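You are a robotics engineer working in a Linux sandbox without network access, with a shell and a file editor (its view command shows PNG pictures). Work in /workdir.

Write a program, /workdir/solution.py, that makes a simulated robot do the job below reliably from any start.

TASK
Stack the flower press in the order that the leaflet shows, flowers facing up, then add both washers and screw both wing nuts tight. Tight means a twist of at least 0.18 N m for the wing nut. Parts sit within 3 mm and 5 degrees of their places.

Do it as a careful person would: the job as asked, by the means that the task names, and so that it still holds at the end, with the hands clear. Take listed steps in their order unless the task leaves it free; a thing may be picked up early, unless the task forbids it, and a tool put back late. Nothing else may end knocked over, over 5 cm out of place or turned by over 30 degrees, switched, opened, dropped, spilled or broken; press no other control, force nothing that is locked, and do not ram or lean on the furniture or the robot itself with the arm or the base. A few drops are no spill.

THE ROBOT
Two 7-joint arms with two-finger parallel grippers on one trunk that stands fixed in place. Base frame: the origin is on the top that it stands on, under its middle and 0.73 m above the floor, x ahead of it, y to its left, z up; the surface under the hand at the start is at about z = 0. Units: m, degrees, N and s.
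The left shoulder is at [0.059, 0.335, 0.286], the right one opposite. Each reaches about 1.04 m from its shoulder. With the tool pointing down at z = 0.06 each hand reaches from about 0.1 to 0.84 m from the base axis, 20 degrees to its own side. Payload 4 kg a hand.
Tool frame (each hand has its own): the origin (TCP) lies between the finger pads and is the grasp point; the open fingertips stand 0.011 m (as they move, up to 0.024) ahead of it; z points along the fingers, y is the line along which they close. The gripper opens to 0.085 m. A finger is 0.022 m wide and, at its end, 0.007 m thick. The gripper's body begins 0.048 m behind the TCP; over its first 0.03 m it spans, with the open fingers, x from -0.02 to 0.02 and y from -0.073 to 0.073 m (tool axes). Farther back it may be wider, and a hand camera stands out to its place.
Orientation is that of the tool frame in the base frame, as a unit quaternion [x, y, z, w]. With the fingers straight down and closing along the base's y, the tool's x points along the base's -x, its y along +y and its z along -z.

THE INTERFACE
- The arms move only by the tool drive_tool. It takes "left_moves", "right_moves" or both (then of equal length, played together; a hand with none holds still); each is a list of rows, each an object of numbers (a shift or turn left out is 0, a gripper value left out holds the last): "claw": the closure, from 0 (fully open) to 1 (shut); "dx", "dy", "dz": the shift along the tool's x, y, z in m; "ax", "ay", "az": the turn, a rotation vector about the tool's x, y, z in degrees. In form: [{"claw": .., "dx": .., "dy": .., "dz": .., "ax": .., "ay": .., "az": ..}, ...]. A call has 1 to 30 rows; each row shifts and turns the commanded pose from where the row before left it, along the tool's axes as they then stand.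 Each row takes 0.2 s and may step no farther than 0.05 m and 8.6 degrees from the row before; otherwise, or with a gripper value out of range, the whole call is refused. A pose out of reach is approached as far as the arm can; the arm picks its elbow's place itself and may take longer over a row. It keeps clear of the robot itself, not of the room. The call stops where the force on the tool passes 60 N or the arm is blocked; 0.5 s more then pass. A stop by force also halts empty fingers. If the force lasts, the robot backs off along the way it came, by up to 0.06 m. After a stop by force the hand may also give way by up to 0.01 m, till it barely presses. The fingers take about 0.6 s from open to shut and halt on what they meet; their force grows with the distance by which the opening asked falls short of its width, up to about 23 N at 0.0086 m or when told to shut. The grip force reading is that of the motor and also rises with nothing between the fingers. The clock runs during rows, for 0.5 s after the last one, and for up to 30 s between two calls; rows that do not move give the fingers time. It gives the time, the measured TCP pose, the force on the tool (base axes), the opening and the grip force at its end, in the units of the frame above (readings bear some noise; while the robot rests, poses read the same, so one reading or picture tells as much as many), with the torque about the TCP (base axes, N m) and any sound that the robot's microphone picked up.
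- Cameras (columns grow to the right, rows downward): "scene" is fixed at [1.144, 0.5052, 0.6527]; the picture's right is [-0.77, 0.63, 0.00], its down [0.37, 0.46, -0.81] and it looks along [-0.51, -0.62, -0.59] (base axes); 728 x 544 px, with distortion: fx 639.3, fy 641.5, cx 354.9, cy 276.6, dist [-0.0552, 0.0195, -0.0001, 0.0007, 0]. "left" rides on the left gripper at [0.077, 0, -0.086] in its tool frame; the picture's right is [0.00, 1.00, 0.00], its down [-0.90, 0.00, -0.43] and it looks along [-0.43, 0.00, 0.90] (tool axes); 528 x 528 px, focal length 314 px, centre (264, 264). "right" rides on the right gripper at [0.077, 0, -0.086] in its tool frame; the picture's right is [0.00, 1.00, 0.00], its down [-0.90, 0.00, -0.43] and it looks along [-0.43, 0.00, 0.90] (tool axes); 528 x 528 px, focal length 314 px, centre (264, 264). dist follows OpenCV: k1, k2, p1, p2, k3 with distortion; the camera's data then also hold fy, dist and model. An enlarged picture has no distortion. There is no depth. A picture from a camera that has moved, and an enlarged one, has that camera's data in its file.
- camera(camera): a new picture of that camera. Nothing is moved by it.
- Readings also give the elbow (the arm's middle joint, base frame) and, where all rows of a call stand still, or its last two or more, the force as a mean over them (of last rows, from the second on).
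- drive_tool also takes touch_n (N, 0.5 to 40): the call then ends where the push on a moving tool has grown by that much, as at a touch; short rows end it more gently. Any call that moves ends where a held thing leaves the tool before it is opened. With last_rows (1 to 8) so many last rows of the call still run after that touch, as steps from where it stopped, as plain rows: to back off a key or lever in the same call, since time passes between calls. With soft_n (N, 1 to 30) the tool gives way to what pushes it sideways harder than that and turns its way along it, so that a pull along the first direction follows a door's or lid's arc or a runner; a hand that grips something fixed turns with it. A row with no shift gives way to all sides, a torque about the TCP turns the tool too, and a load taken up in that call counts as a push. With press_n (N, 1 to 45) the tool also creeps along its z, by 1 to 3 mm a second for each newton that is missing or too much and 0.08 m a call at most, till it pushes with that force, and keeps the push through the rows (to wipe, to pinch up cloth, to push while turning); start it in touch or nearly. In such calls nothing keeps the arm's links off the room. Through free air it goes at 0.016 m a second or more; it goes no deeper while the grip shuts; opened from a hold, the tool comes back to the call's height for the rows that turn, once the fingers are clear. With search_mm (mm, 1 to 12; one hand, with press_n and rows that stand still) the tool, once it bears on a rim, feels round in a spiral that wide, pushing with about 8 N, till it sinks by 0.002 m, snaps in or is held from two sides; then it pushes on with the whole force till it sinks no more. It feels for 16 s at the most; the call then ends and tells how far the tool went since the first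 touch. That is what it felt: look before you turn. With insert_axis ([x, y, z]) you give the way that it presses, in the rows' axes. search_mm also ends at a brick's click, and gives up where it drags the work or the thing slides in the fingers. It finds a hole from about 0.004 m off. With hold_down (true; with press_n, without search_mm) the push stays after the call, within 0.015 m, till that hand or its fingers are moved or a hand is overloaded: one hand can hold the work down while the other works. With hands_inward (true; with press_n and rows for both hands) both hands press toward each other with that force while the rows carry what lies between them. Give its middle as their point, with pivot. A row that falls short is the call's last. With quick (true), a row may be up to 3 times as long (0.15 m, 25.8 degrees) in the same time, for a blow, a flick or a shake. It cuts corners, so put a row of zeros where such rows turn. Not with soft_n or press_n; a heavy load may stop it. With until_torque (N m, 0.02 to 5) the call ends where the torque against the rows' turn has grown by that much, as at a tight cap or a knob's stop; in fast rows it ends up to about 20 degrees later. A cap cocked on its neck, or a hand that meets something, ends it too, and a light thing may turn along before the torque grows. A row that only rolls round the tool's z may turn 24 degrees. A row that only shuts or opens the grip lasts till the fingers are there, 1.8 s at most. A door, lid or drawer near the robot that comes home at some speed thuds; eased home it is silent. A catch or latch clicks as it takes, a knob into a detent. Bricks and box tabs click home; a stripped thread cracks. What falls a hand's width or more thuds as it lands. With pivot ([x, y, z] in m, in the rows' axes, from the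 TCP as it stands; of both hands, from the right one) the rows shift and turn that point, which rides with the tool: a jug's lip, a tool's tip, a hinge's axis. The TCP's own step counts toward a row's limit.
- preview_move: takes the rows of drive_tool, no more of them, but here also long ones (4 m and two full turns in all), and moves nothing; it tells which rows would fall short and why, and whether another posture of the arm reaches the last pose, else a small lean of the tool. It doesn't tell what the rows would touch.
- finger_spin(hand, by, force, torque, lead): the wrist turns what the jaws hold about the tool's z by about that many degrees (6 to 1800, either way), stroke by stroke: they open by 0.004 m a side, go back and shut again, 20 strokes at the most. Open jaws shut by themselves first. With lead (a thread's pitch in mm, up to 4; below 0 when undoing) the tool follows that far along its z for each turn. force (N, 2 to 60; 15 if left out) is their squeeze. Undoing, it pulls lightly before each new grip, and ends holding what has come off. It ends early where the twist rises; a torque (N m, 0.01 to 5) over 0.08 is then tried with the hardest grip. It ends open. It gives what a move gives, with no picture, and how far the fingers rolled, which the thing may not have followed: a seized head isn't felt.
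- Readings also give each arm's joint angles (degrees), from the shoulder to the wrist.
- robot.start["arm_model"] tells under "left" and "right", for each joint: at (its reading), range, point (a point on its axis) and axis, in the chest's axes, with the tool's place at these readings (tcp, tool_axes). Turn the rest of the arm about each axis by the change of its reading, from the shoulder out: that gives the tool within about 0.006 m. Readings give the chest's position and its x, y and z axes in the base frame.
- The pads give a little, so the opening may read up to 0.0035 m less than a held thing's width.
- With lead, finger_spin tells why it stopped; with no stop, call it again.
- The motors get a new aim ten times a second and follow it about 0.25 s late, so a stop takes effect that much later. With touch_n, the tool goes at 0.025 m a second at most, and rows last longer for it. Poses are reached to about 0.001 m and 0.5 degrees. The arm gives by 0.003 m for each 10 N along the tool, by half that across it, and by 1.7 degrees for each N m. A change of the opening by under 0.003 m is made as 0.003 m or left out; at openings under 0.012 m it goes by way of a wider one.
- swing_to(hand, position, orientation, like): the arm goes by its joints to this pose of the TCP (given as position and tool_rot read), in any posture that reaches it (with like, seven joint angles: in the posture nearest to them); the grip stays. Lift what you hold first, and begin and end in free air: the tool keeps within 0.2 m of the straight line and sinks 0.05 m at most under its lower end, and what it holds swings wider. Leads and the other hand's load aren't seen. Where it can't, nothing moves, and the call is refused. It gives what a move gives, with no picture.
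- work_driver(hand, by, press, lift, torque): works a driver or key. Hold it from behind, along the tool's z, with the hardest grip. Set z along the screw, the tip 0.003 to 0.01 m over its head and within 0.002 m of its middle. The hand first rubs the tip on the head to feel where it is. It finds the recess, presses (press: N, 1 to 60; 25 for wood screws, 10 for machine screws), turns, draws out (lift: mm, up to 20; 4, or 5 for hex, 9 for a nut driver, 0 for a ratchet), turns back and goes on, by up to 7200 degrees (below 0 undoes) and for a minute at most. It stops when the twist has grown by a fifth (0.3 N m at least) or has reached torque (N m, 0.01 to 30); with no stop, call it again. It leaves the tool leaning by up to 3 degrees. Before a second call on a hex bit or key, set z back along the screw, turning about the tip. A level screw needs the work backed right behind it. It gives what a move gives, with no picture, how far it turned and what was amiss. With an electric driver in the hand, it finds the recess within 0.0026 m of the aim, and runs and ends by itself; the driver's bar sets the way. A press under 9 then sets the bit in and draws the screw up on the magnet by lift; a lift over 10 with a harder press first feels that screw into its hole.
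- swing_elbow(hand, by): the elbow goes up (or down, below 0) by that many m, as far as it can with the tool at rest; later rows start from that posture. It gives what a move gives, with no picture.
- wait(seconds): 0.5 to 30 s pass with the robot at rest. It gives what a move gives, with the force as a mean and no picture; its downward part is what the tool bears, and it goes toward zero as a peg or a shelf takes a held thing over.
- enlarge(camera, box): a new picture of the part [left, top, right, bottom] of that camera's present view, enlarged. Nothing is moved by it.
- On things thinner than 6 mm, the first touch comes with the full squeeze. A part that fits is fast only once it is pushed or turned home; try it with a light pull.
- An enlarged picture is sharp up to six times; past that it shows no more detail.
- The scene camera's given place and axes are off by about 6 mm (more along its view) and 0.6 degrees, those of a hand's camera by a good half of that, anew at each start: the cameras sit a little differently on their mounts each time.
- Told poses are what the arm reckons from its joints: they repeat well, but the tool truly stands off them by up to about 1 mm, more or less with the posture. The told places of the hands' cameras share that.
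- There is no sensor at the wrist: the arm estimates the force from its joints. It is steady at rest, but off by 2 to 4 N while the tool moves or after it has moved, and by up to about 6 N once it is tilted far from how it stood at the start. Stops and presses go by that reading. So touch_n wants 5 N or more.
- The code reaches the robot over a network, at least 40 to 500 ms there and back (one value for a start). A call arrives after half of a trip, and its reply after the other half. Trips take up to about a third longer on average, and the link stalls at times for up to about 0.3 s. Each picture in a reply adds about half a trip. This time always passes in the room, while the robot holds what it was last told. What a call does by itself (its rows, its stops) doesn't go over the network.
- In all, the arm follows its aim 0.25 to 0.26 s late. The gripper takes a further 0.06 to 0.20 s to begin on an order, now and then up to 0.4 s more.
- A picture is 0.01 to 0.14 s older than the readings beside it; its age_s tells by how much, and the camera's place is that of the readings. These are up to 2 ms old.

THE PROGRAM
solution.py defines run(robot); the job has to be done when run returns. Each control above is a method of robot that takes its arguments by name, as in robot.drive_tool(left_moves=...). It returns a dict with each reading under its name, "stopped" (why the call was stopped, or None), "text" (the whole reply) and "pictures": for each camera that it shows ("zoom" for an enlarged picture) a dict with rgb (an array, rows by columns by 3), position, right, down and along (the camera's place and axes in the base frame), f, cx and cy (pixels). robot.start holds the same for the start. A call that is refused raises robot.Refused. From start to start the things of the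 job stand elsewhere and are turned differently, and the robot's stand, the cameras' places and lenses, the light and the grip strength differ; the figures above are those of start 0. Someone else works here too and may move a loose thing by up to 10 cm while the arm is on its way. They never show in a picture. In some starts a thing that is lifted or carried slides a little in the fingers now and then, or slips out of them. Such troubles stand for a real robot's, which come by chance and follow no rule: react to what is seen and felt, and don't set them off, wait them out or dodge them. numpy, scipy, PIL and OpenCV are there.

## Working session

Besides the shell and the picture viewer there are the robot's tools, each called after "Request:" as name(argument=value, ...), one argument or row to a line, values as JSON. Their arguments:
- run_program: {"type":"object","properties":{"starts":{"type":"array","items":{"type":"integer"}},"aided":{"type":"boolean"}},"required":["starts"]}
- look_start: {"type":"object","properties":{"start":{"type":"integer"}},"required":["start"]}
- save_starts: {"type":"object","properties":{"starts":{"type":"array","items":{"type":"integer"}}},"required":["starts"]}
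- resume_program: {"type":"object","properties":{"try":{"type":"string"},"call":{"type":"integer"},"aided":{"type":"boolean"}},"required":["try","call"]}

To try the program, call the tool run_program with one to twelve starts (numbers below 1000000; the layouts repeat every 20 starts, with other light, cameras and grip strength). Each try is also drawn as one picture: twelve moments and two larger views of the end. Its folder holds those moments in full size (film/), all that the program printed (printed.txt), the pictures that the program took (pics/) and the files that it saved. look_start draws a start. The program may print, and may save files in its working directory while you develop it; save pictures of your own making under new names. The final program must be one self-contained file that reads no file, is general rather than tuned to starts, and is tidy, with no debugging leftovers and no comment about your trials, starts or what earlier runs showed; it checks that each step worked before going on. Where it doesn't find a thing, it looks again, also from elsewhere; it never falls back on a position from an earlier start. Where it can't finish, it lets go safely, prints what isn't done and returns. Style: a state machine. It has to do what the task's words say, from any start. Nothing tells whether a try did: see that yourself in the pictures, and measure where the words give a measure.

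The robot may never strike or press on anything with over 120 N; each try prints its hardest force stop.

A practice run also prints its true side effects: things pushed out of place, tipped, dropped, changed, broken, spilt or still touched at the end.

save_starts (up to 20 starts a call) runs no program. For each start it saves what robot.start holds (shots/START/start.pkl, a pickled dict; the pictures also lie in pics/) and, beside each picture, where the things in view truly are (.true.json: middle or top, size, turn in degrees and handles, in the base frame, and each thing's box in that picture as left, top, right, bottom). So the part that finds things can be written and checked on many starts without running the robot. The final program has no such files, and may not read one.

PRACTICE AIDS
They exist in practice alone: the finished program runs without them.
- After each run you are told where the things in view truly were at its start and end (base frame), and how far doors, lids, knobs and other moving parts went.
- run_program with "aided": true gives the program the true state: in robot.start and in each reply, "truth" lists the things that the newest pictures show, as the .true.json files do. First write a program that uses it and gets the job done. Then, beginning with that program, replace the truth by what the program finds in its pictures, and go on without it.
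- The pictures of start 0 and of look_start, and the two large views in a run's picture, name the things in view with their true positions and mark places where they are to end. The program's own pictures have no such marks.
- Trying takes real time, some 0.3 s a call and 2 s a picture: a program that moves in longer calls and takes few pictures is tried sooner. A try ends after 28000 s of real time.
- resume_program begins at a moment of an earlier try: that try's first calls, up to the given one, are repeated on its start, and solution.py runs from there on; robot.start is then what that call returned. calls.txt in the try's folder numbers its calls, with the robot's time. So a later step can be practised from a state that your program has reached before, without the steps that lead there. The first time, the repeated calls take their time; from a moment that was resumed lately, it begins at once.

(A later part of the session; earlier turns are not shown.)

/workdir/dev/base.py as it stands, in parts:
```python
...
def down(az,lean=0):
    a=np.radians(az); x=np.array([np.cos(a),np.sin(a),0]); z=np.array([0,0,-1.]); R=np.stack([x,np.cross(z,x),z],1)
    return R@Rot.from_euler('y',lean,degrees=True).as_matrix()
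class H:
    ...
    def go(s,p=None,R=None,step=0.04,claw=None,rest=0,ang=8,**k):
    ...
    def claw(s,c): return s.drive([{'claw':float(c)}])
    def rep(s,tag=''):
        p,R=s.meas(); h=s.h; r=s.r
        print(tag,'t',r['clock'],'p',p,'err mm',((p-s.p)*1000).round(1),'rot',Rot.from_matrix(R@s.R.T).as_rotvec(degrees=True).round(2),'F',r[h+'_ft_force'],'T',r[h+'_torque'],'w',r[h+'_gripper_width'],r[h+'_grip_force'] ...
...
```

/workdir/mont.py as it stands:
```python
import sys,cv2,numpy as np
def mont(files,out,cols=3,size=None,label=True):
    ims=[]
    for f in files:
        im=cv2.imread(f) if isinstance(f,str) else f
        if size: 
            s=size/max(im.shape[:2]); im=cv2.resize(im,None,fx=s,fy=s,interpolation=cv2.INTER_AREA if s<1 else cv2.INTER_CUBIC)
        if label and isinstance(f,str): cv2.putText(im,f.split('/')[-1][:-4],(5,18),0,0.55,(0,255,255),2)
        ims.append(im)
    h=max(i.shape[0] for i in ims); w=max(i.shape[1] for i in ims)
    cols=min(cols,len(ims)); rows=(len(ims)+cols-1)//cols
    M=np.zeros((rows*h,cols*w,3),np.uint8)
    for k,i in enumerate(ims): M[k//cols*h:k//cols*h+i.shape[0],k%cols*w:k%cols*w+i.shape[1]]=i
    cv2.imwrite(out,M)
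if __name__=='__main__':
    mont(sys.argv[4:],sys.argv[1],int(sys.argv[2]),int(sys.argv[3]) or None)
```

View /workdir/v/a.png

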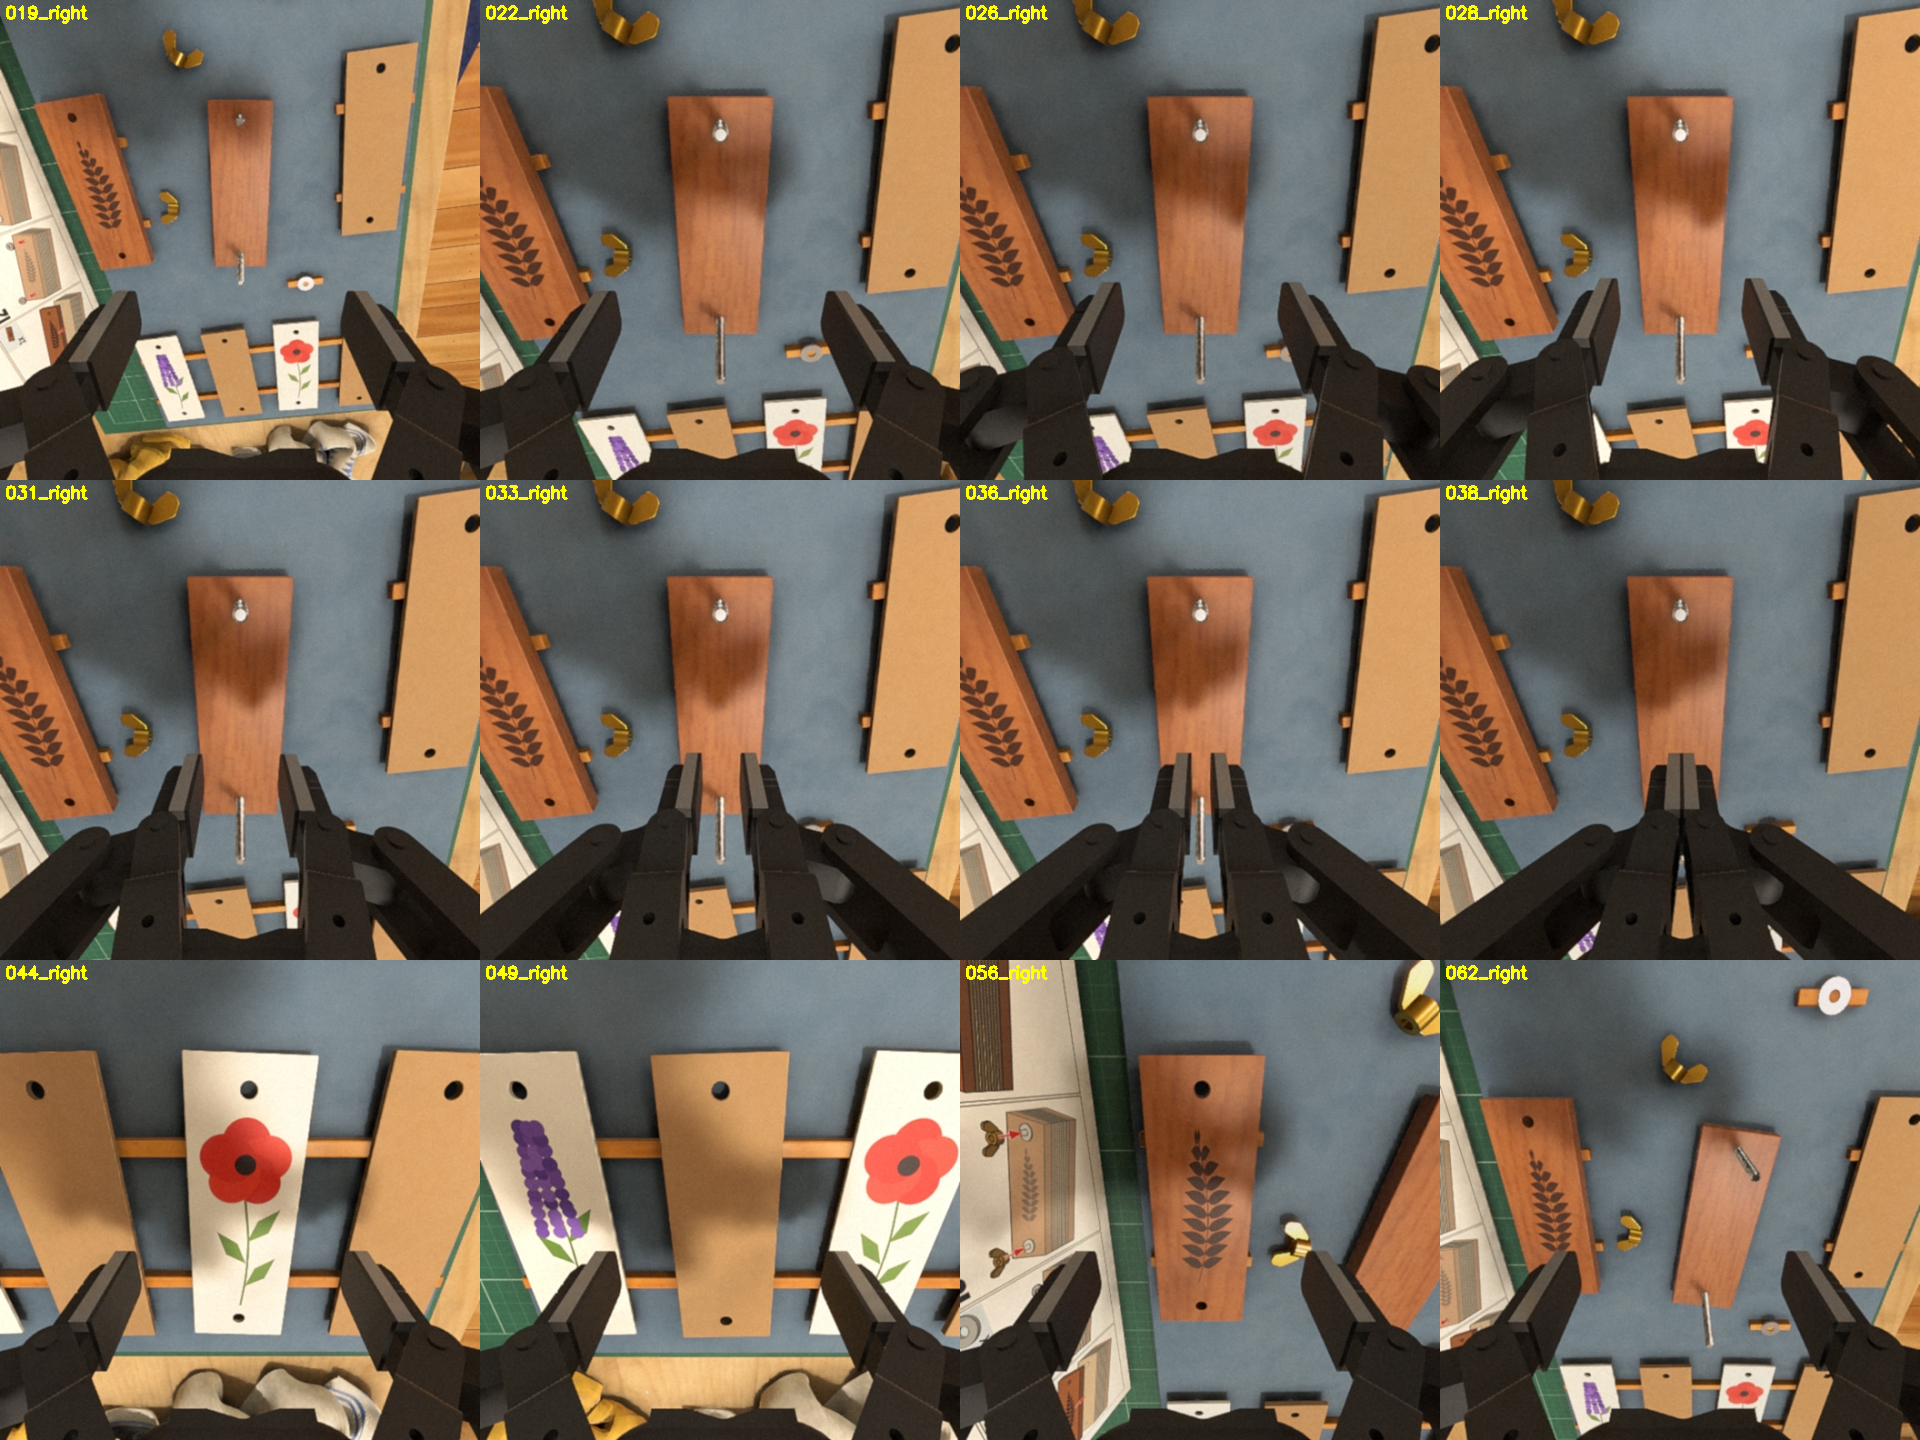

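View /workdir/v/b.png

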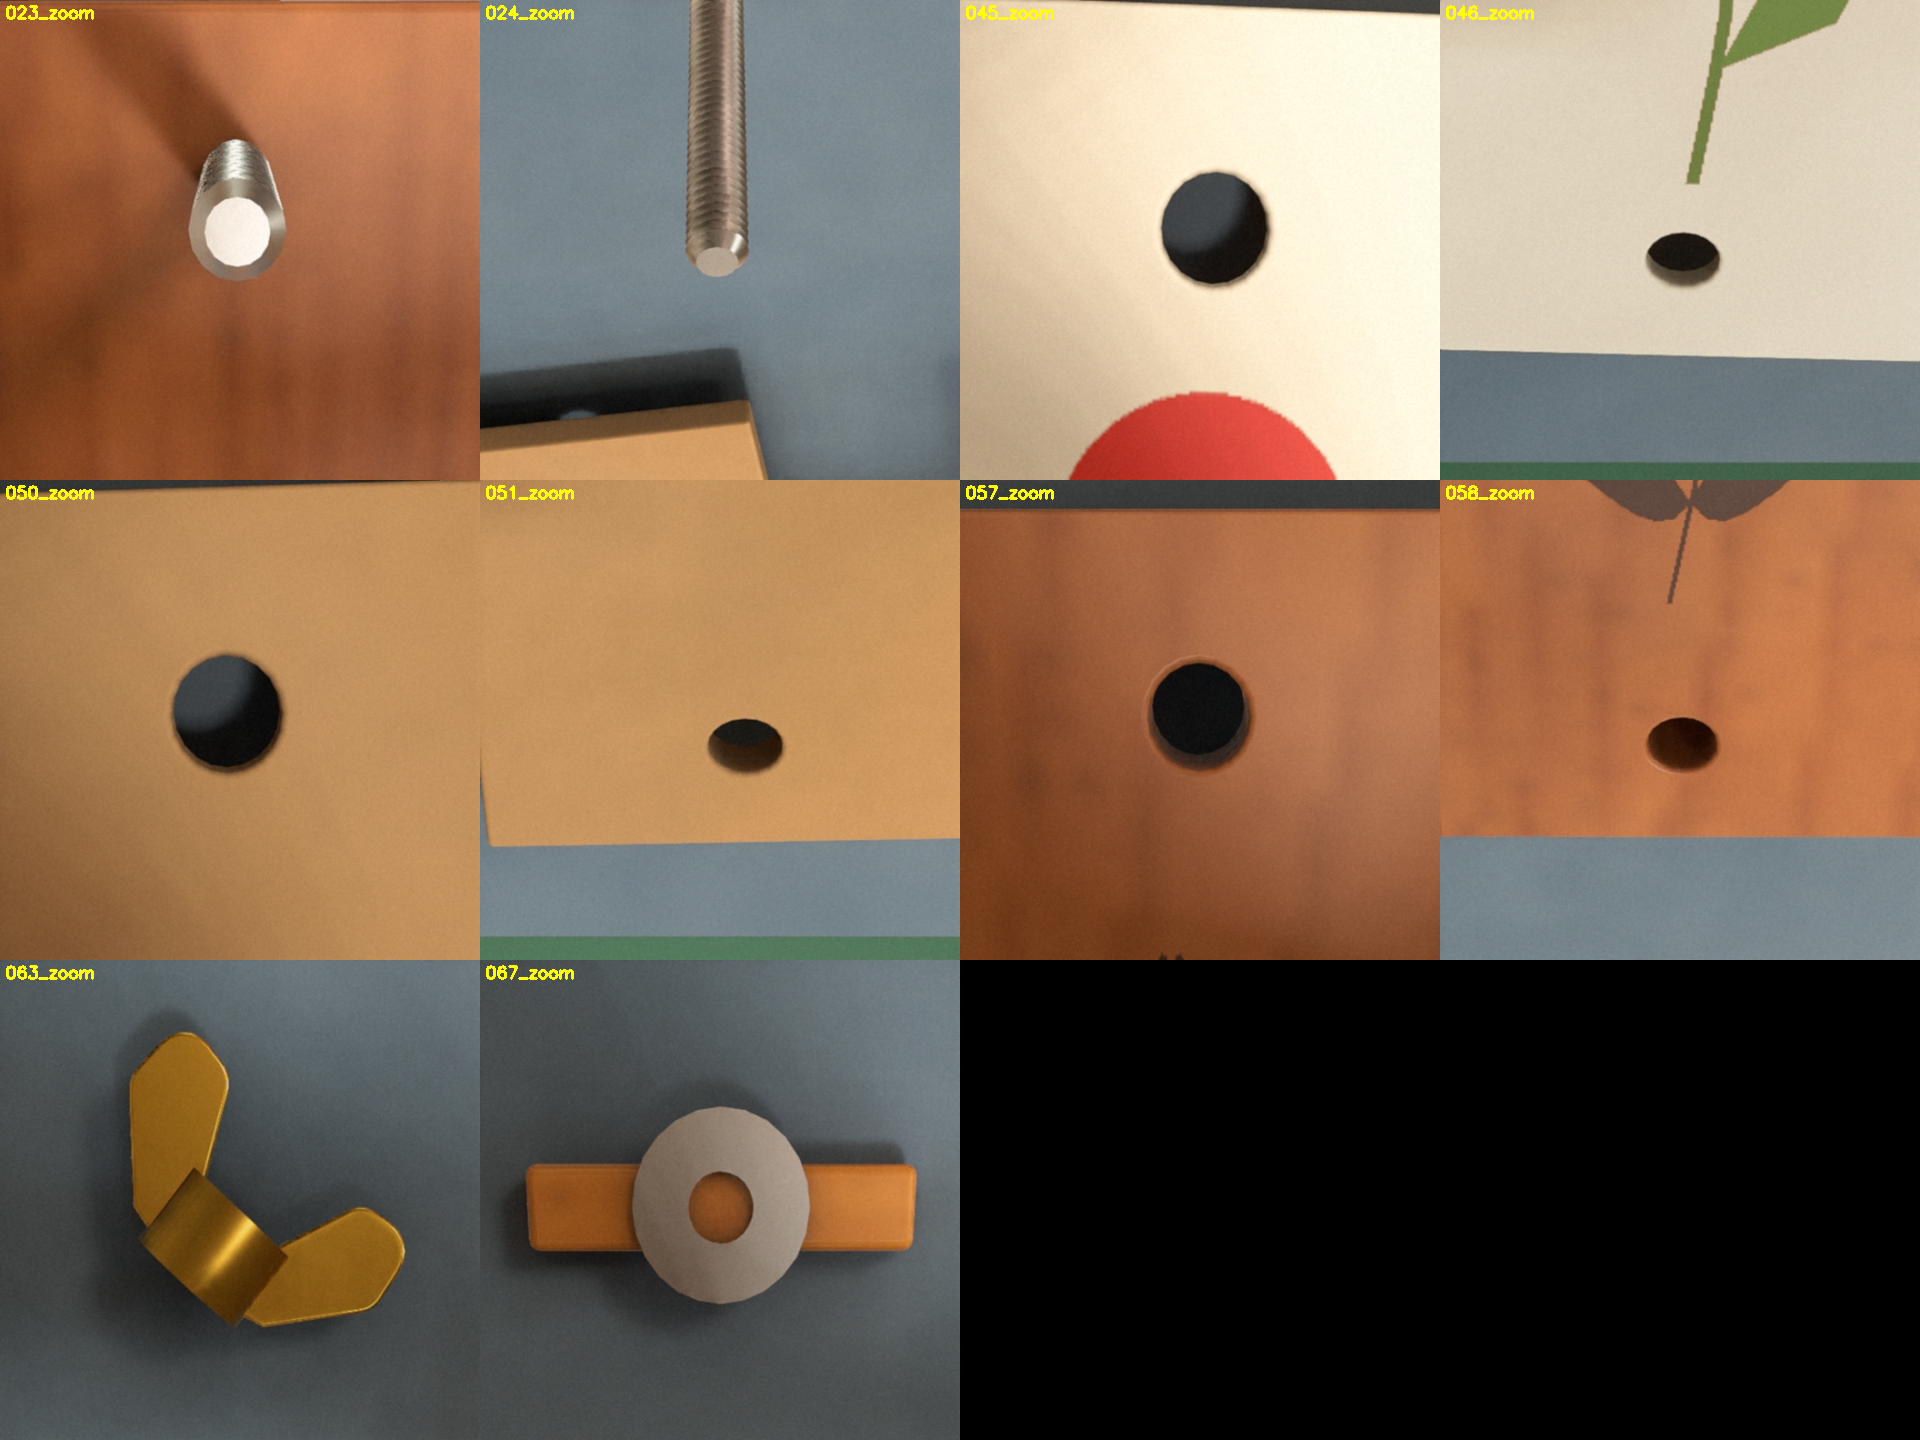

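```bash
cd /workdir; cat > dev/geo.py <<'E'
import json,cv2,numpy as np
def load(f):
    d=json.load(open(f[:-4]+'.json')); d={k:(np.array(v) if isinstance(v,list) else v) for k,v in d.items()}
    d['rgb']=cv2.imread(f)[:,:,::-1].copy(); return d
def proj(p,P):
    d=np.asarray(P)-p['position']; z=d@p['along']
    return np.stack([p['cx']+p['f']*(d@p['right'])/z,p['cy']+p.get('fy',p['f'])*(d@p['down'])/z],-1)
def onz(p,uv,z):
    r=p['along']+p['right']*(uv[0]-p['cx'])/p['f']+p['down']*(uv[1]-p['cy'])/p['f']
    return p['position']+r*(z-p['position'][2])/r[2]
def rect(p,c,ex,ey,half,res,grid=0.005):
    n=int(half/res); g=np.arange(-n,n+1)*res
    P=np.array(c)+g[None,:,None]*np.array(ex)+g[:,None,None]*np.array(ey)
    uv=proj(p,P).astype(np.float32)-0.5
    im=cv2.remap(p['rgb'],uv[...,0],uv[...,1],cv2.INTER_CUBIC)[:,:,::-1].copy()
    if grid:
        for k in range(-int(half/grid),int(half/grid)+1):
            x=int(round(n+k*grid/res)); col=(0,255,0) if k else (0,0,255)
            im[::4,min(x,2*n)]=col; im[min(x,2*n),::4]=col
    return im
E
cat > t.py <<'E'
import sys; sys.path.insert(0,'dev')
from geo import *
from mont import mont
D='runs/003_start0/pics/'
p=load(D+'063_zoom.png'); s=528/480
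a=onz(p,(182*s,72*s),0.015); b=onz(p,(403*s,280*s),0.015); w=(b-a)/np.linalg.norm(b-a)
h1=onz(p,(140*s,283*s),0.015); h2=onz(p,(235*s,365*s),0.015); w=(h2-h1)/np.linalg.norm(h2-h1); print(np.linalg.norm(h2-h1),(h1+h2)/2)
ax=np.cross([0,0,1],w); ax*=np.sign(ax@((a+b)/2-h1))
ims=[rect(p,(h1+h2)/2+ax*0.010,w,-ax,0.02,0.00005)]
p=load(D+'067_zoom.png'); c=onz(p,(240*s,246*s),0.0166); ims.append(rect(p,c,[1,0,0],[0,-1,0],0.02,0.00005))
mont(ims,'v/a.png',2)
for n,uv,z in [('045',(255,229),0.0175),('046',(243,259),0.0175),('050',(228,232),0.019),('051',(265,266),0.019),('057',(239,235),0.027),('058',(243,264),0.027),('023',(237,231),0.074),('024',(237,262),0.074)]:
    p=load(D+n+'_zoom.png'); c=onz(p,np.array(uv)*s,z); print(n,c.round(4),'mm/px480',(c-p['position'])@p['along']/p['f']*s*1000)
E
python3 t.py
```

```text
0.013068361489662682 [ 0.58990078 -0.05774421  0.015     ]
045 [ 0.6698 -0.3542  0.0175] mm/px480 0.0710778545148216
046 [ 0.6652 -0.4875  0.0175] mm/px480 0.10426071178549336
050 [ 0.581  -0.3543  0.019 ] mm/px480 0.0697714249103309
051 [ 0.5846 -0.4876  0.019 ] mm/px480 0.1030652377926384
057 [ 0.4969 -0.0845  0.027 ] mm/px480 0.07657088033529234
058 [ 0.4971 -0.2177  0.027 ] mm/px480 0.10978026278663494
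023 [ 0.636 -0.105  0.074] mm/px480 0.06248920413629606
024 [ 0.6173 -0.2373  0.074 ] mm/px480 0.09574042241553583
```

View /workdir/v/a.png

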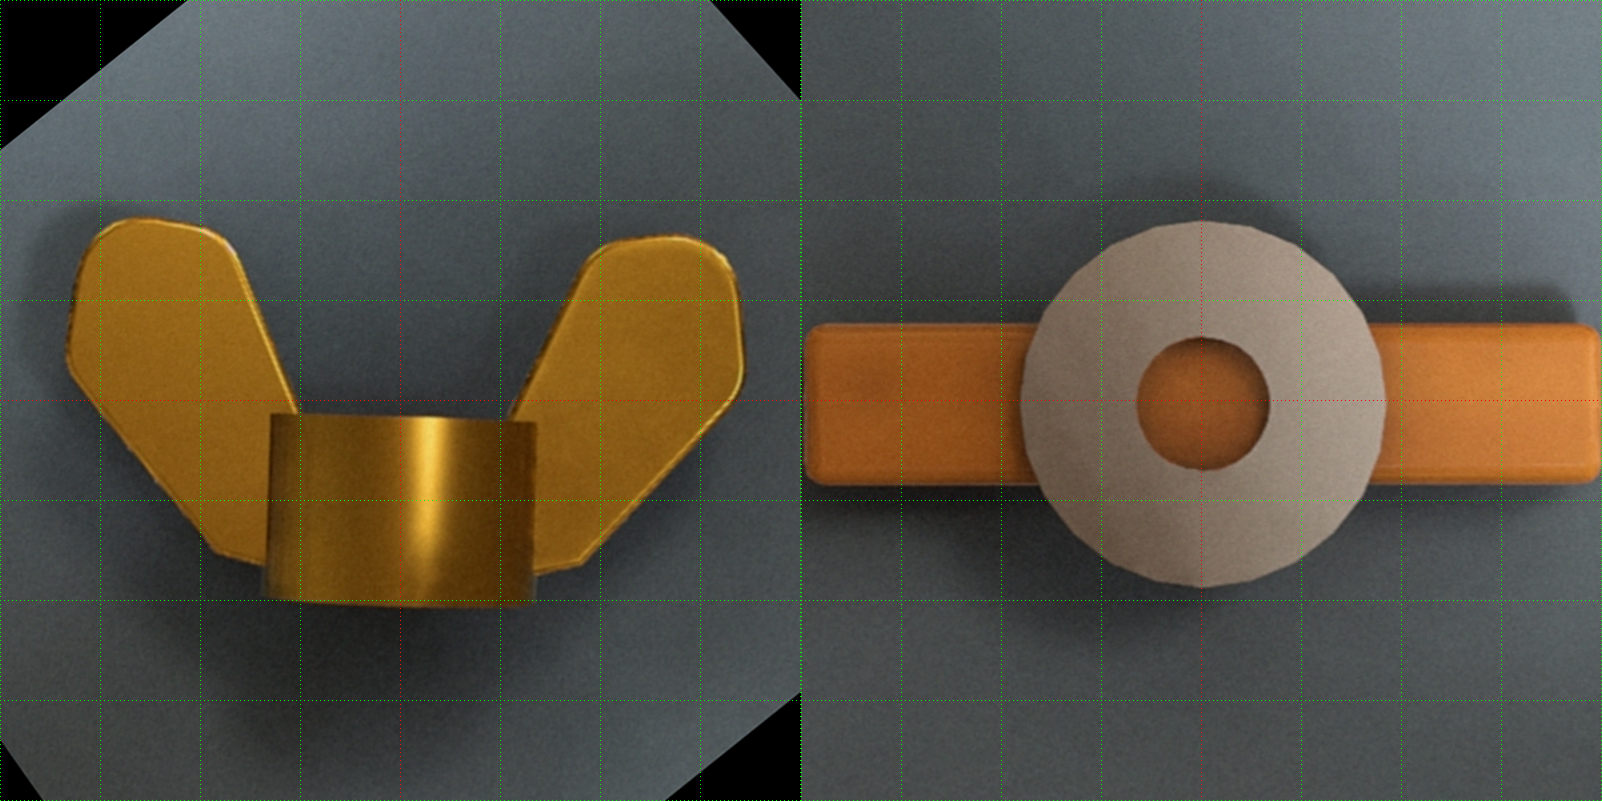

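```bash
cd /workdir; cat > dev/e2.py <<'E'
def szoom(robot,P,size):
    pic=robot.start['pictures']['scene']
    d=np.array(P)-pic['position']; z=d@pic['along']; u=pic['cx']+pic['f']*(d@pic['right'])/z; v=pic['cy']+pic['f']*(d@pic['down'])/z
    r=pic['f']*size/z/2
    return robot.enlarge(camera='scene',box=[int(max(0,u-r*4/3)),int(max(0,v-r)),int(min(728,u+r*4/3)),int(min(544,v+r))])['pictures']['zoom']
def run(robot):
    a=H(robot,'right'); b=H(robot,'left')
    a.go([0.35,-0.55,0.35]); a.rep('parkR')
    b.go([0.6,0.1,0.3]); b.go([0.66,0.1,0.13],down(140)); b.rep('L'); szoom(robot,[0.66,0.1,0.22],0.28)
    b.claw(0.6); b.go(R=down(50)); b.rep('L'); szoom(robot,[0.66,0.1,0.22],0.28)
    b.claw(0.12)
    # spacer
    b.go([0.582,0.12,0.13],down(89)); b.pic(); b.go([0.582,0.12,0.06]); b.pic()
    r=b.go([0.582,0.12,0.031],step=0.01); b.rep('down')
    for c in (0.3,0.36,0.4,0.5,1.0):
        b.claw(c); b.rep('claw %g'%c)
    szoom(robot,[0.582,0.12,0.02],0.12); b.pic()
    b.go([0.582,0.12,0.11]); b.rep('up'); b.pic(); szoom(robot,[0.582,0.12,0.10],0.2)
    r=b.go([0.582,0.12,0.045]); r=b.go([0.582,0.12,0.02],touch_n=5); b.rep('touch'); print(r['text'])
    b.go(); b.rep('zero'); b.go(b.p+[0,0,0.003]); b.rep('+3')
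    b.claw(0.12); b.go([0.582,0.12,0.11]); b.rep('up')
    # blotter with lean
    for lean in (20,-20):
        R=down(91,lean); c=np.array([0.667,0.12,0.0158]); p=c-R[:,2]*0.019
        b.go(p+[0,0,0.08],R); b.rep('hover'); b.pic(); b.go(p,step=0.02); b.rep('down'); b.claw(0.5); b.rep('grip'); szoom(robot,[0.667,0.12,0.02],0.12)
        b.go(p+[0,0,0.08]); b.rep('up'); b.pic(); szoom(robot,[0.667,0.12,0.10],0.2)
        b.go(p+[0,0,0.001],step=0.02); b.claw(0.12); b.go(p+[0,0,0.08])
    b.go([0.6,0.12,0.15],down(91)); b.go([0.55,0.05,0.12]); b.go([0.55,0.03,0.12],claw=0.6,rest=3); b.go([0.55,0.03,0.045]); b.go([0.55,0.03,0.02],touch_n=5); b.rep('board touch'); b.go(); b.rep('zero')
    b.go([0.55,0.03,0.15])
    print(robot.preview_move(left_moves=[{'dy':0.3},{'dy':-0.3},{'az':200},{'az':200},{'ay':60}])['text'])
    for az,ln in ((90,50),(45,50),(0,50),(90,-50),(135,-50)):
        R=down(az,ln); print(az,ln,R[:,2]); b.go([0.6,0.05,0.2],R); b.rep('lean'); print(b.r['left_elbow'],b.r["left joints allow a turn about the tool's z of"])
        b.go([0.6,0.05,0.2],down(az))
E
cat dev/base.py dev/e2.py > solution.py; python3 -c "
import pickle,numpy as np
for i in range(20):
    try: s=pickle.load(open(f'shots/{i}/start.pkl','rb'))
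    except: continue
    o=[]
    for h in ('left','right'):
        m=s['arm_model'][h]; R=np.array(m['tool_axes']).T; p=s['pictures'][h]
        o+=[s[h+'_joint angles'][2], (R.T@(p['position']-s[h+'_position'])).round(4),(R.T@p['along']).round(3),p['f']]
    print(i,*o)
"
```

```text
0 -44.3 [ 0.0769 -0.0001 -0.0874] [-0.431  0.001  0.902] 313.9 -81.3 [ 0.076  -0.0006 -0.0866] [-0.43   0.001  0.903] 313.9
1 57.1 [ 0.0767 -0.     -0.0877] [-0.431 -0.     0.902] 313.9 -18.8 [ 0.0756 -0.0008 -0.0865] [-0.431 -0.001  0.902] 313.9
2 -36.8 [ 0.0768 -0.     -0.0875] [-0.431 -0.     0.902] 313.9 -57.0 [ 0.0759 -0.0005 -0.0862] [-0.431 -0.     0.902] 313.9
3 -27.7 [ 0.0768 -0.0002 -0.0876] [-0.43  -0.001  0.903] 313.9 -54.3 [ 0.0759 -0.0006 -0.0862] [-0.43  -0.001  0.903] 313.9
4 67.7 [ 0.0756  0.0001 -0.0853] [-0.431 -0.001  0.902] 313.9 -8.7 [ 0.0761 -0.0008 -0.0863] [-0.431 -0.     0.902] 313.9
5 -93.1 [ 0.0768 -0.0005 -0.0877] [-0.43  -0.     0.903] 313.9 -17.5 [ 0.0756 -0.0007 -0.086 ] [-0.43  -0.     0.903] 313.9
6 -72.9 [ 0.0767 -0.     -0.0877] [-0.43   0.001  0.903] 313.9 -28.3 [ 0.0759 -0.0005 -0.0865] [-0.43   0.     0.903] 313.9
7 70.8 [ 0.0771 -0.0002 -0.0873] [-0.431 -0.001  0.902] 313.9 -38.5 [ 0.076  -0.0005 -0.0862] [-0.431 -0.001  0.902] 313.9
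8 73.1 [ 0.0768  0.0001 -0.0875] [-0.429 -0.     0.903] 313.9 0.1 [ 0.0758 -0.0006 -0.0862] [-0.429 -0.     0.903] 313.9
9 37.0 [ 0.0768 -0.0001 -0.0877] [-0.431 -0.001  0.902] 313.9 0.6 [ 0.0759 -0.0004 -0.086 ] [-0.431 -0.001  0.903] 313.9
10 -33.5 [ 0.0769 -0.     -0.0874] [-0.431 -0.001  0.902] 313.9 -39.1 [ 0.076  -0.0006 -0.0862] [-0.431 -0.001  0.903] 313.9
11 -57.6 [ 0.0768 -0.0001 -0.0873] [-0.43   0.     0.903] 313.9 -11.2 [ 0.076  -0.0005 -0.0861] [-0.43   0.     0.903] 313.9
12 61.5 [ 0.077  -0.     -0.0877] [-0.432 -0.     0.902] 313.9 -2.5 [ 0.076  -0.0004 -0.0864] [-0.432 -0.     0.902] 313.9
14 -42.9 [ 0.077  -0.0003 -0.0874] [-0.43  -0.001  0.903] 313.9 -31.3 [ 0.076  -0.0006 -0.0863] [-0.429 -0.002  0.903] 313.9
15 54.9 [ 0.0771 -0.0002 -0.0872] [-0.43  -0.     0.903] 313.9 42.9 [ 0.0757 -0.0006 -0.0862] [-0.43   0.     0.903] 313.9
16 48.0 [ 0.0765 -0.0001 -0.0858] [-0.43   0.     0.903] 313.9 -0.8 [ 0.076  -0.0005 -0.0864] [-0.429  0.     0.903] 313.9
17 40.5 [ 0.0767 -0.0002 -0.0877] [-0.43  -0.001  0.903] 313.9 -21.8 [ 0.0757 -0.0006 -0.0863] [-0.431 -0.     0.903] 313.9
18 -62.7 [ 0.077  -0.0001 -0.0876] [-0.431 -0.     0.903] 313.9 -24.9 [ 0.0758 -0.0004 -0.0862] [-0.43  -0.     0.903] 313.9
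19 -54.2 [ 0.0769  0.0001 -0.0873] [-0.431 -0.001  0.902] 313.9 -13.7 [ 0.0758 -0.0004 -0.0859] [-0.431 -0.001  0.902] 313.9
```

Request:
run_program(
  starts=[0],
)

```text
start 0: the program ran to its end; ended at 106 s after 69 calls; force stops 0; side effects: none; picture: runs/005_start0/film.png
truly, at the start (base frame, m): press base middle [0.627, -0.17, 0.041], turned -98.0 degrees; cardboard spacer middle [0.752, -0.42, 0.017], turned 88.0 degrees; fern blotter middle [0.667, 0.12, 0.016], turned 91.0 degrees; cardboard spacer middle [0.582, 0.12, 0.017], turned 89.0 degrees; poppy blotter middle [0.667, -0.42, 0.016], turned 88.0 degrees; cardboard spacer middle [0.582, -0.42, 0.017], turned 91.0 degrees; marigold blotter middle [0.497, 0.12, 0.016], turned 89.0 degrees; cardboard spacer middle [0.752, 0.12, 0.017], turned 88.0 degrees; lavender blotter middle [0.497, -0.42, 0.016], turned 91.0 degrees; cardboard spacer middle [0.752, -0.15, 0.017], turned 89.0 degrees; press lid middle [0.497, -0.15, 0.021], turned 90.0 degrees; washer middle [0.685, -0.285, 0.016], turned 90.0 degrees; washer middle [0.685, -0.015, 0.016], turned 90.0 degrees; wing nut middle [0.555, -0.177, 0.015], turned -103.0 degrees; wing nut middle [0.596, -0.05, 0.015], turned 139.0 degrees; flower press leaflet middle [0.342, -0.125, 0.133], turned 89.0 degrees
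truly, at the end (base frame, m): press base middle [0.627, -0.17, 0.041], turned -98.0 degrees; cardboard spacer middle [0.753, -0.42, 0.017], turned 88.0 degrees; fern blotter middle [0.674, 0.156, 0.016], turned 85.0 degrees; cardboard spacer middle [0.583, 0.12, 0.017], turned 89.0 degrees; poppy blotter middle [0.668, -0.42, 0.016], turned 88.0 degrees; cardboard spacer middle [0.583, -0.42, 0.017], turned 91.0 degrees; marigold blotter middle [0.498, 0.12, 0.016], turned 89.0 degrees; cardboard spacer middle [0.753, 0.12, 0.017], turned 88.0 degrees; lavender blotter middle [0.498, -0.42, 0.016], turned 91.0 degrees; cardboard spacer middle [0.753, -0.15, 0.017], turned 89.0 degrees; press lid middle [0.498, -0.15, 0.021], turned 90.0 degrees; washer middle [0.685, -0.285, 0.016], turned 90.0 degrees; washer middle [0.685, -0.015, 0.016], turned 90.0 degrees; wing nut middle [0.554, -0.179, 0.015], turned -103.0 degrees; wing nut middle [0.598, -0.052, 0.015], turned 139.0 degrees; blue project board middle [0.625, -0.15, 0.008], turned 90.0 degrees
237 0.0509] err mm [-39.1  -2.8  17.2] rot [-7.8  -6.93 38.19] F [0.7, -0.5, 0.6] T [0.17, 0.17, 0.03] w 0.0422 0.2 q [-27.0, 89.2, -93.1, 100.6, 104.2, 67.3, 155.0] 
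up t 62.4 p [0.615  0.1304 0.13  ] err mm [-51.9   3.9  16.3] rot [-7.8  -6.93 38.19] F [0.7, 0.4, -1.6] T [-0.02, 0.09, -0.24] w 0.0422 0.0 q [-28.0, 82.0, -99.4, 100.9, 95.6, 72.0, 155.8] 
board touch t 75.9 p [ 0.5966 -0.0255  0.0452] err mm [ 46.6 -55.5  25.2] rot [-7.79 -6.93 37.88] F [1.6, 2.6, 1.2] T [-0.22, 0.3, 0.02] w 0.0343 0.1 q [4.7, 82.2, -86.3, 71.9, 88.9, 82.0, 154.1] 
zero t 76.9 p [ 0.5965 -0.0254  0.0451] err mm [ 46.5 -55.4  25.1] rot [-7.79 -6.76 37.88] F [1.5, 2.7, 1.4] T [-0.23, 0.28, 0.01] w 0.0343 0.0 q [4.7, 82.2, -86.3, 71.9, 88.9, 82.0, 154.1] 
left hand would fall short: row 1, 2, 3, 4, 5 (row 1: joint 7 at its end (1 is at the shoulder); short by 0.165 m and 0.0 degrees; no clear posture reaches the last pose from here; it does with the tool turned by [4.0, -17.0, -24.0] degrees about the base axes)
90 50 [ 0.      0.766  -0.6428]
lean t 81.5 p [0.5833 0.0077 0.1924] err mm [-16.7 -42.3  -7.6] rot [-35.24 -16.45  36.48] F [2.9, 1.0, -0.6] T [-0.01, 0.34, 0.17] w 0.0343 0.0 q [21.1, 74.3, -94.2, 33.7, 87.6, 117.6, 175.4] 
[0.441, 0.1961, 0.4063] [0.0, -350.0]
45 50 [ 0.5417  0.5417 -0.6428]
lean t 86.3 p [0.5843 0.0095 0.193 ] err mm [-15.7 -40.5  -7. ] rot [-45.32 -14.16  41.57] F [1.4, -0.5, 0.8] T [0.1, 0.36, 0.19] w 0.0343 0.0 q [15.5, 63.8, -76.5, 72.6, 88.0, 99.3, 175.6] 
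[0.424, 0.24, 0.4769] [0.0, -350.0]
0 50 [ 0.766   0.     -0.6428]
lean t 91.2 p [0.5855 0.0101 0.1937] err mm [-14.5 -39.9  -6.3] rot [-45.34 -14.57  41.83] F [2.3, 2.5, 0.4] T [-0.07, 0.3, -0.06] w 0.0343 0.1 q [20.5, 58.3, -59.0, 103.4, 112.3, 93.7, 172.7] 
[0.396, 0.214, 0.511] [0.0, -360.0]
90 -50 [-0.     -0.766  -0.6428]
lean t 97.3 p [0.5854 0.0113 0.1951] err mm [-14.6 -38.7  -4.9] rot [-39.56 -18.12  36.68] F [1.2, 1.3, -1.0] T [-0.2, -0.06, -0.09] w 0.0343 0.1 q [-33.0, 126.1, -98.6, 123.2, 175.8, 37.3, 133.5] 
[0.342, 0.528, 0.0431] [40.0, -310.0]
135 -50 [ 0.5417 -0.5417 -0.6428]
STOP stopped in row 9 (left hand): the arm was blocked; the commanded pose is now the measured one
lean t 102.7 p [0.5849 0.0102 0.1952] err mm [0. 0. 0.] rot [0. 0. 0.] F [1.3, 1.1, -0.3] T [-0.08, 0.1, -0.05] w 0.0343 0.1 q [-4.6, 85.1, -72.6, 129.6, 174.8, 99.8, 50.6] stopped in row 9 (left hand): the arm was blocked; the commanded pose is now the measured one
[0.477, 0.3731, 0.328] [260.0, -230.0]
```

```bash
cd /workdir; D=runs/005_start0; sed -e 's/  */ /g' $D/printed.txt | head -52 | grep -v "^right_\|^chest"; python3 mont.py v/a.png 3 640 $(ls $D/pics/*zoom.png|head -6) $(ls $D/pics/*left.png | tail -n +4 | head -3)
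```

```text
parkR t 3.0 p [ 0.3503 -0.5497 0.3504] err mm [0.3 0.3 0.4] rot [0. 0. 0.] F [0.2, -1.3, -1.0] T [0.1, 0.06, 0.16] w 0.0851 0.0 q [-90.5, 41.0, -102.7, 89.3, 40.4, 98.8, 171.5] 
L t 8.1 p [0.66 0.1008 0.1307] err mm [0. 0.8 0.7] rot [ 0.04 0.11 -0.24] F [1.5, 0.7, -0.4] T [-0.05, 0.32, -0.02] w 0.0851 0.1 q [2.2, 65.5, -59.7, 51.2, 52.1, 84.5, 175.5] 
L t 12.1 p [0.6598 0.1015 0.1301] err mm [-0.2 1.5 0.1] rot [ 0.01 0.28 82.35] F [0.6, -0.6, 0.2] T [0.22, 0.2, 0.15] w 0.034 0.1 q [0.8, 83.4, -106.8, 51.1, 95.2, 107.2, 175.5] 
down t 20.5 p [0.6295 0.0265 0.031 ] err mm [ 47.5 -93.5 0. ] rot [ 0.26 -0.09 82.28] F [2.3, 2.3, 1.4] T [-0.28, 0.28, -0.05] w 0.0742 0.2 q [5.8, 87.9, -94.5, 55.4, 90.9, 95.0, 127.4] 
claw 0.3 t 22.0 p [0.6301 0.027 0.0325] err mm [ 48.1 -93. 1.5] rot [ 0.17 -0.36 82.4 ] F [1.9, 2.7, 3.3] T [-0.08, 0.1, -0.08] w 0.0601 1.0 q [5.9, 87.7, -94.4, 55.3, 90.9, 95.2, 127.4] 
claw 0.36 t 23.3 p [0.6296 0.0274 0.0331] err mm [ 47.6 -92.6 2.1] rot [ 0.26 -0.09 82.4 ] F [1.3, 3.1, 4.3] T [0.02, 0.22, 0.02] w 0.0554 1.2 q [5.7, 87.7, -94.5, 55.4, 90.7, 95.2, 127.5] 
claw 0.4 t 24.6 p [0.6301 0.0278 0.0335] err mm [ 48.1 -92.2 2.5] rot [ 0.26 -0.44 82.51] F [1.0, 2.4, 5.4] T [0.18, 0.19, 0.0] w 0.0521 1.8 q [5.8, 87.6, -94.4, 55.4, 90.8, 95.2, 127.3] 
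claw 0.5 t 26.0 p [0.6304 0.0275 0.0344] err mm [ 48.4 -92.5 3.4] rot [ 0.26 -0.27 82.51] F [1.3, 2.5, 5.5] T [0.1, 0.09, 0.05] w 0.0436 1.5 q [5.8, 87.6, -94.4, 55.2, 90.7, 95.2, 127.4] 
claw 1 t 27.5 p [0.629 0.0271 0.0315] err mm [ 47. -92.9 0.5] rot [ 0. 0.18 82.28] F [1.5, 0.3, 3.2] T [0.24, 0.44, 0.11] w 0.0 15.4 q [5.5, 87.8, -94.4, 55.7, 90.6, 94.8, 127.4] 
up t 30.6 p [0.6294 0.0267 0.1098] err mm [ 47.4 -93.3 -0.2] rot [-0.09 0.09 82.28] F [1.1, 0.9, 0.5] T [-0.11, 0.17, -0.01] w 0.0 15.1 q [7.0, 81.8, -97.8, 51.7, 88.2, 101.1, 129.3] 
STOP stopped in row 1 (left hand): the force on the tool changed by as much as was asked; the commanded pose now lies on the row's line, as far along as the tool got
touch t 34.7 p [0.6298 0.0264 0.0316] err mm [0. 0. 0.] rot [0. 0. 0.] F [1.7, -0.3, 0.9] T [0.12, 0.25, 0.02] w 0.0 15.1 q [5.7, 87.9, -94.5, 55.3, 90.7, 94.9, 127.7] stopped in row 1 (left hand): the force on the tool changed by as much as was asked; the commanded pose now lies on the row's line, as far along as the tool got
clock: 34.7
left_position: [0.6298, 0.0264, 0.0316]
left_tool_rot: [0.076, 0.997, -0.001, -0.001]
left_ft_force: [1.7, -0.3, 0.9]
left_torque: [0.12, 0.25, 0.02]
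left_gripper_width: 0.0
left_grip_force: 15.1
left_joint angles: [5.7, 87.9, -94.5, 55.3, 90.7, 94.9, 127.7]
left_elbow: [0.4791, 0.3011, 0.308]
left joints allow a turn about the tool's z of: [40.0, -300.0]
stopped in row 1 (left hand): the force on the tool changed by as much as was asked; the commanded pose now lies on the row's line, as far along as the tool got
zero t 35.8 p [0.6299 0.0264 0.0316] err mm [0.1 0. 0. ] rot [0. 0. 0.] F [1.7, -0.6, 0.6] T [0.14, 0.22, 0.01] w 0.0 15.3 q [5.7, 87.9, -94.5, 55.3, 90.7, 94.9, 127.7] 
+3 t 36.8 p [0.6301 0.0263 0.0352] err mm [ 0.3 -0.1 0.6] rot [-0.01 -0.11 0. ] F [0.9, 1.0, 0.1] T [-0.12, 0.2, -0.04] w 0.0 14.7 q [5.7, 87.5, -94.5, 55.3, 90.5, 95.0, 127.7] 
up t 40.3 p [0.5814 0.1197 0.11 ] err mm [-0.6 -0.3 0. ] rot [-0.01 -0.11 0. ] F [1.8, 0.4, -1.4] T [0.15, 0.38, 0.09] w 0.0756 0.0 q [-9.2, 79.8, -96.3, 75.8, 81.4, 98.4, 120.9] 
hover t 42.8 p [0.6265 0.1173 0.1117] err mm [-40.6 3.8 -2. ] rot [-7.63 -6.98 37.77] F [3.0, 0.5, -0.5] T [0.01, 0.39, 0.08] w 0.0756 0.1 q [4.0, 83.6, -101.3, 51.9, 94.9, 113.7, 175.2] 
down t 45.0 p [0.6354 0.1137 0.0527] err mm [-31.7 0.2 19. ] rot [-7.62 -7.01 37.92] F [0.0, 1.5, 0.2] T [-0.23, -0.14, 0.1] w 0.0756 0.1 q [3.7, 85.0, -90.8, 51.6, 89.6, 104.6, 175.5] 
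grip t 46.5 p [0.6354 0.1137 0.0524] err mm [-31.7 0.2 18.7] rot [-7.69 -6.97 38.19] F [0.0, 0.3, 0.2] T [-0.05, -0.11, 0.08] w 0.0422 0.2 q [3.6, 85.0, -90.8, 51.6, 89.5, 104.6, 175.2] 
up t 48.5 p [0.6233 0.1208 0.1322] err mm [-43.8 7.3 18.5] rot [-7.69 -6.97 38.19] F [1.3, 1.7, 0.0] T [-0.22, 0.17, 0.02] w 0.0422 0.1 q [2.9, 77.3, -90.6, 51.8, 83.3, 109.0, 175.3] 
hover t 56.0 p [0.615 0.1299 0.1292] err mm [-51.9 3.4 15.5] rot [-7.98 -6.92 38.28] F [0.0, 1.3, -0.4] T [-0.13, 0.1, -0.06] w 0.0756 0.1 q [-28.0, 82.1, -99.4, 101.0, 95.8, 71.8, 155.5] 
down t 59.0 p [0.6278 0.1238 0.0509] err mm [-39.1 -2.7 17.2] rot [-7.8 -6.93 38.19] F [0.7, -0.6, 0.6] T [0.16, 0.17, 0.04] w 0.0756 0.1 q [-27.0, 89.2, -93.1, 100.6, 104.2, 67.3, 155.0] 
grip t 60.5 p [0.6278 0.1237 0.0509] err mm [-39.1 -2.8 17.2] rot [-7.8 -6.93 38.19] F [0.7, -0.5, 0.6] T [0.17, 0.17, 0.03] w 0.0422 0.2 q [-27.0, 89.2, -93.1, 100.6, 104.2, 67.3, 155.0] 
up t 62.4 p [0.615 0.1304 0.13 ] err mm [-51.9 3.9 16.3] rot [-7.8 -6.93 38.19] F [0.7, 0.4, -1.6] T [-0.02, 0.09, -0.24] w 0.0422 0.0 q [-28.0, 82.0, -99.4, 100.9, 95.6, 72.0, 155.8] 
board touch t 75.9 p [ 0.5966 -0.0255 0.0452] err mm [ 46.6 -55.5 25.2] rot [-7.79 -6.93 37.88] F [1.6, 2.6, 1.2] T [-0.22, 0.3, 0.02] w 0.0343 0.1 q [4.7, 82.2, -86.3, 71.9, 88.9, 82.0, 154.1] 
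zero t 76.9 p [ 0.5965 -0.0254 0.0451] err mm [ 46.5 -55.4 25.1] rot [-7.79 -6.76 37.88] F [1.5, 2.7, 1.4] T [-0.23, 0.28, 0.01] w 0.0343 0.0 q [4.7, 82.2, -86.3, 71.9, 88.9, 82.0, 154.1] 
left hand would fall short: row 1, 2, 3, 4, 5 (row 1: joint 7 at its end (1 is at the shoulder); short by 0.165 m and 0.0 degrees; no clear posture reaches the last pose from here; it does with the tool turned by [4.0, -17.0, -24.0] degrees about the base axes)
90 50 [ 0. 0.766 -0.6428]
lean t 81.5 p [0.5833 0.0077 0.1924] err mm [-16.7 -42.3 -7.6] rot [-35.24 -16.45 36.48] F [2.9, 1.0, -0.6] T [-0.01, 0.34, 0.17] w 0.0343 0.0 q [21.1, 74.3, -94.2, 33.7, 87.6, 117.6, 175.4] 
[0.441, 0.1961, 0.4063] [0.0, -350.0]
45 50 [ 0.5417 0.5417 -0.6428]
lean t 86.3 p [0.5843 0.0095 0.193 ] err mm [-15.7 -40.5 -7. ] rot [-45.32 -14.16 41.57] F [1.4, -0.5, 0.8] T [0.1, 0.36, 0.19] w 0.0343 0.0 q [15.5, 63.8, -76.5, 72.6, 88.0, 99.3, 175.6] 
```

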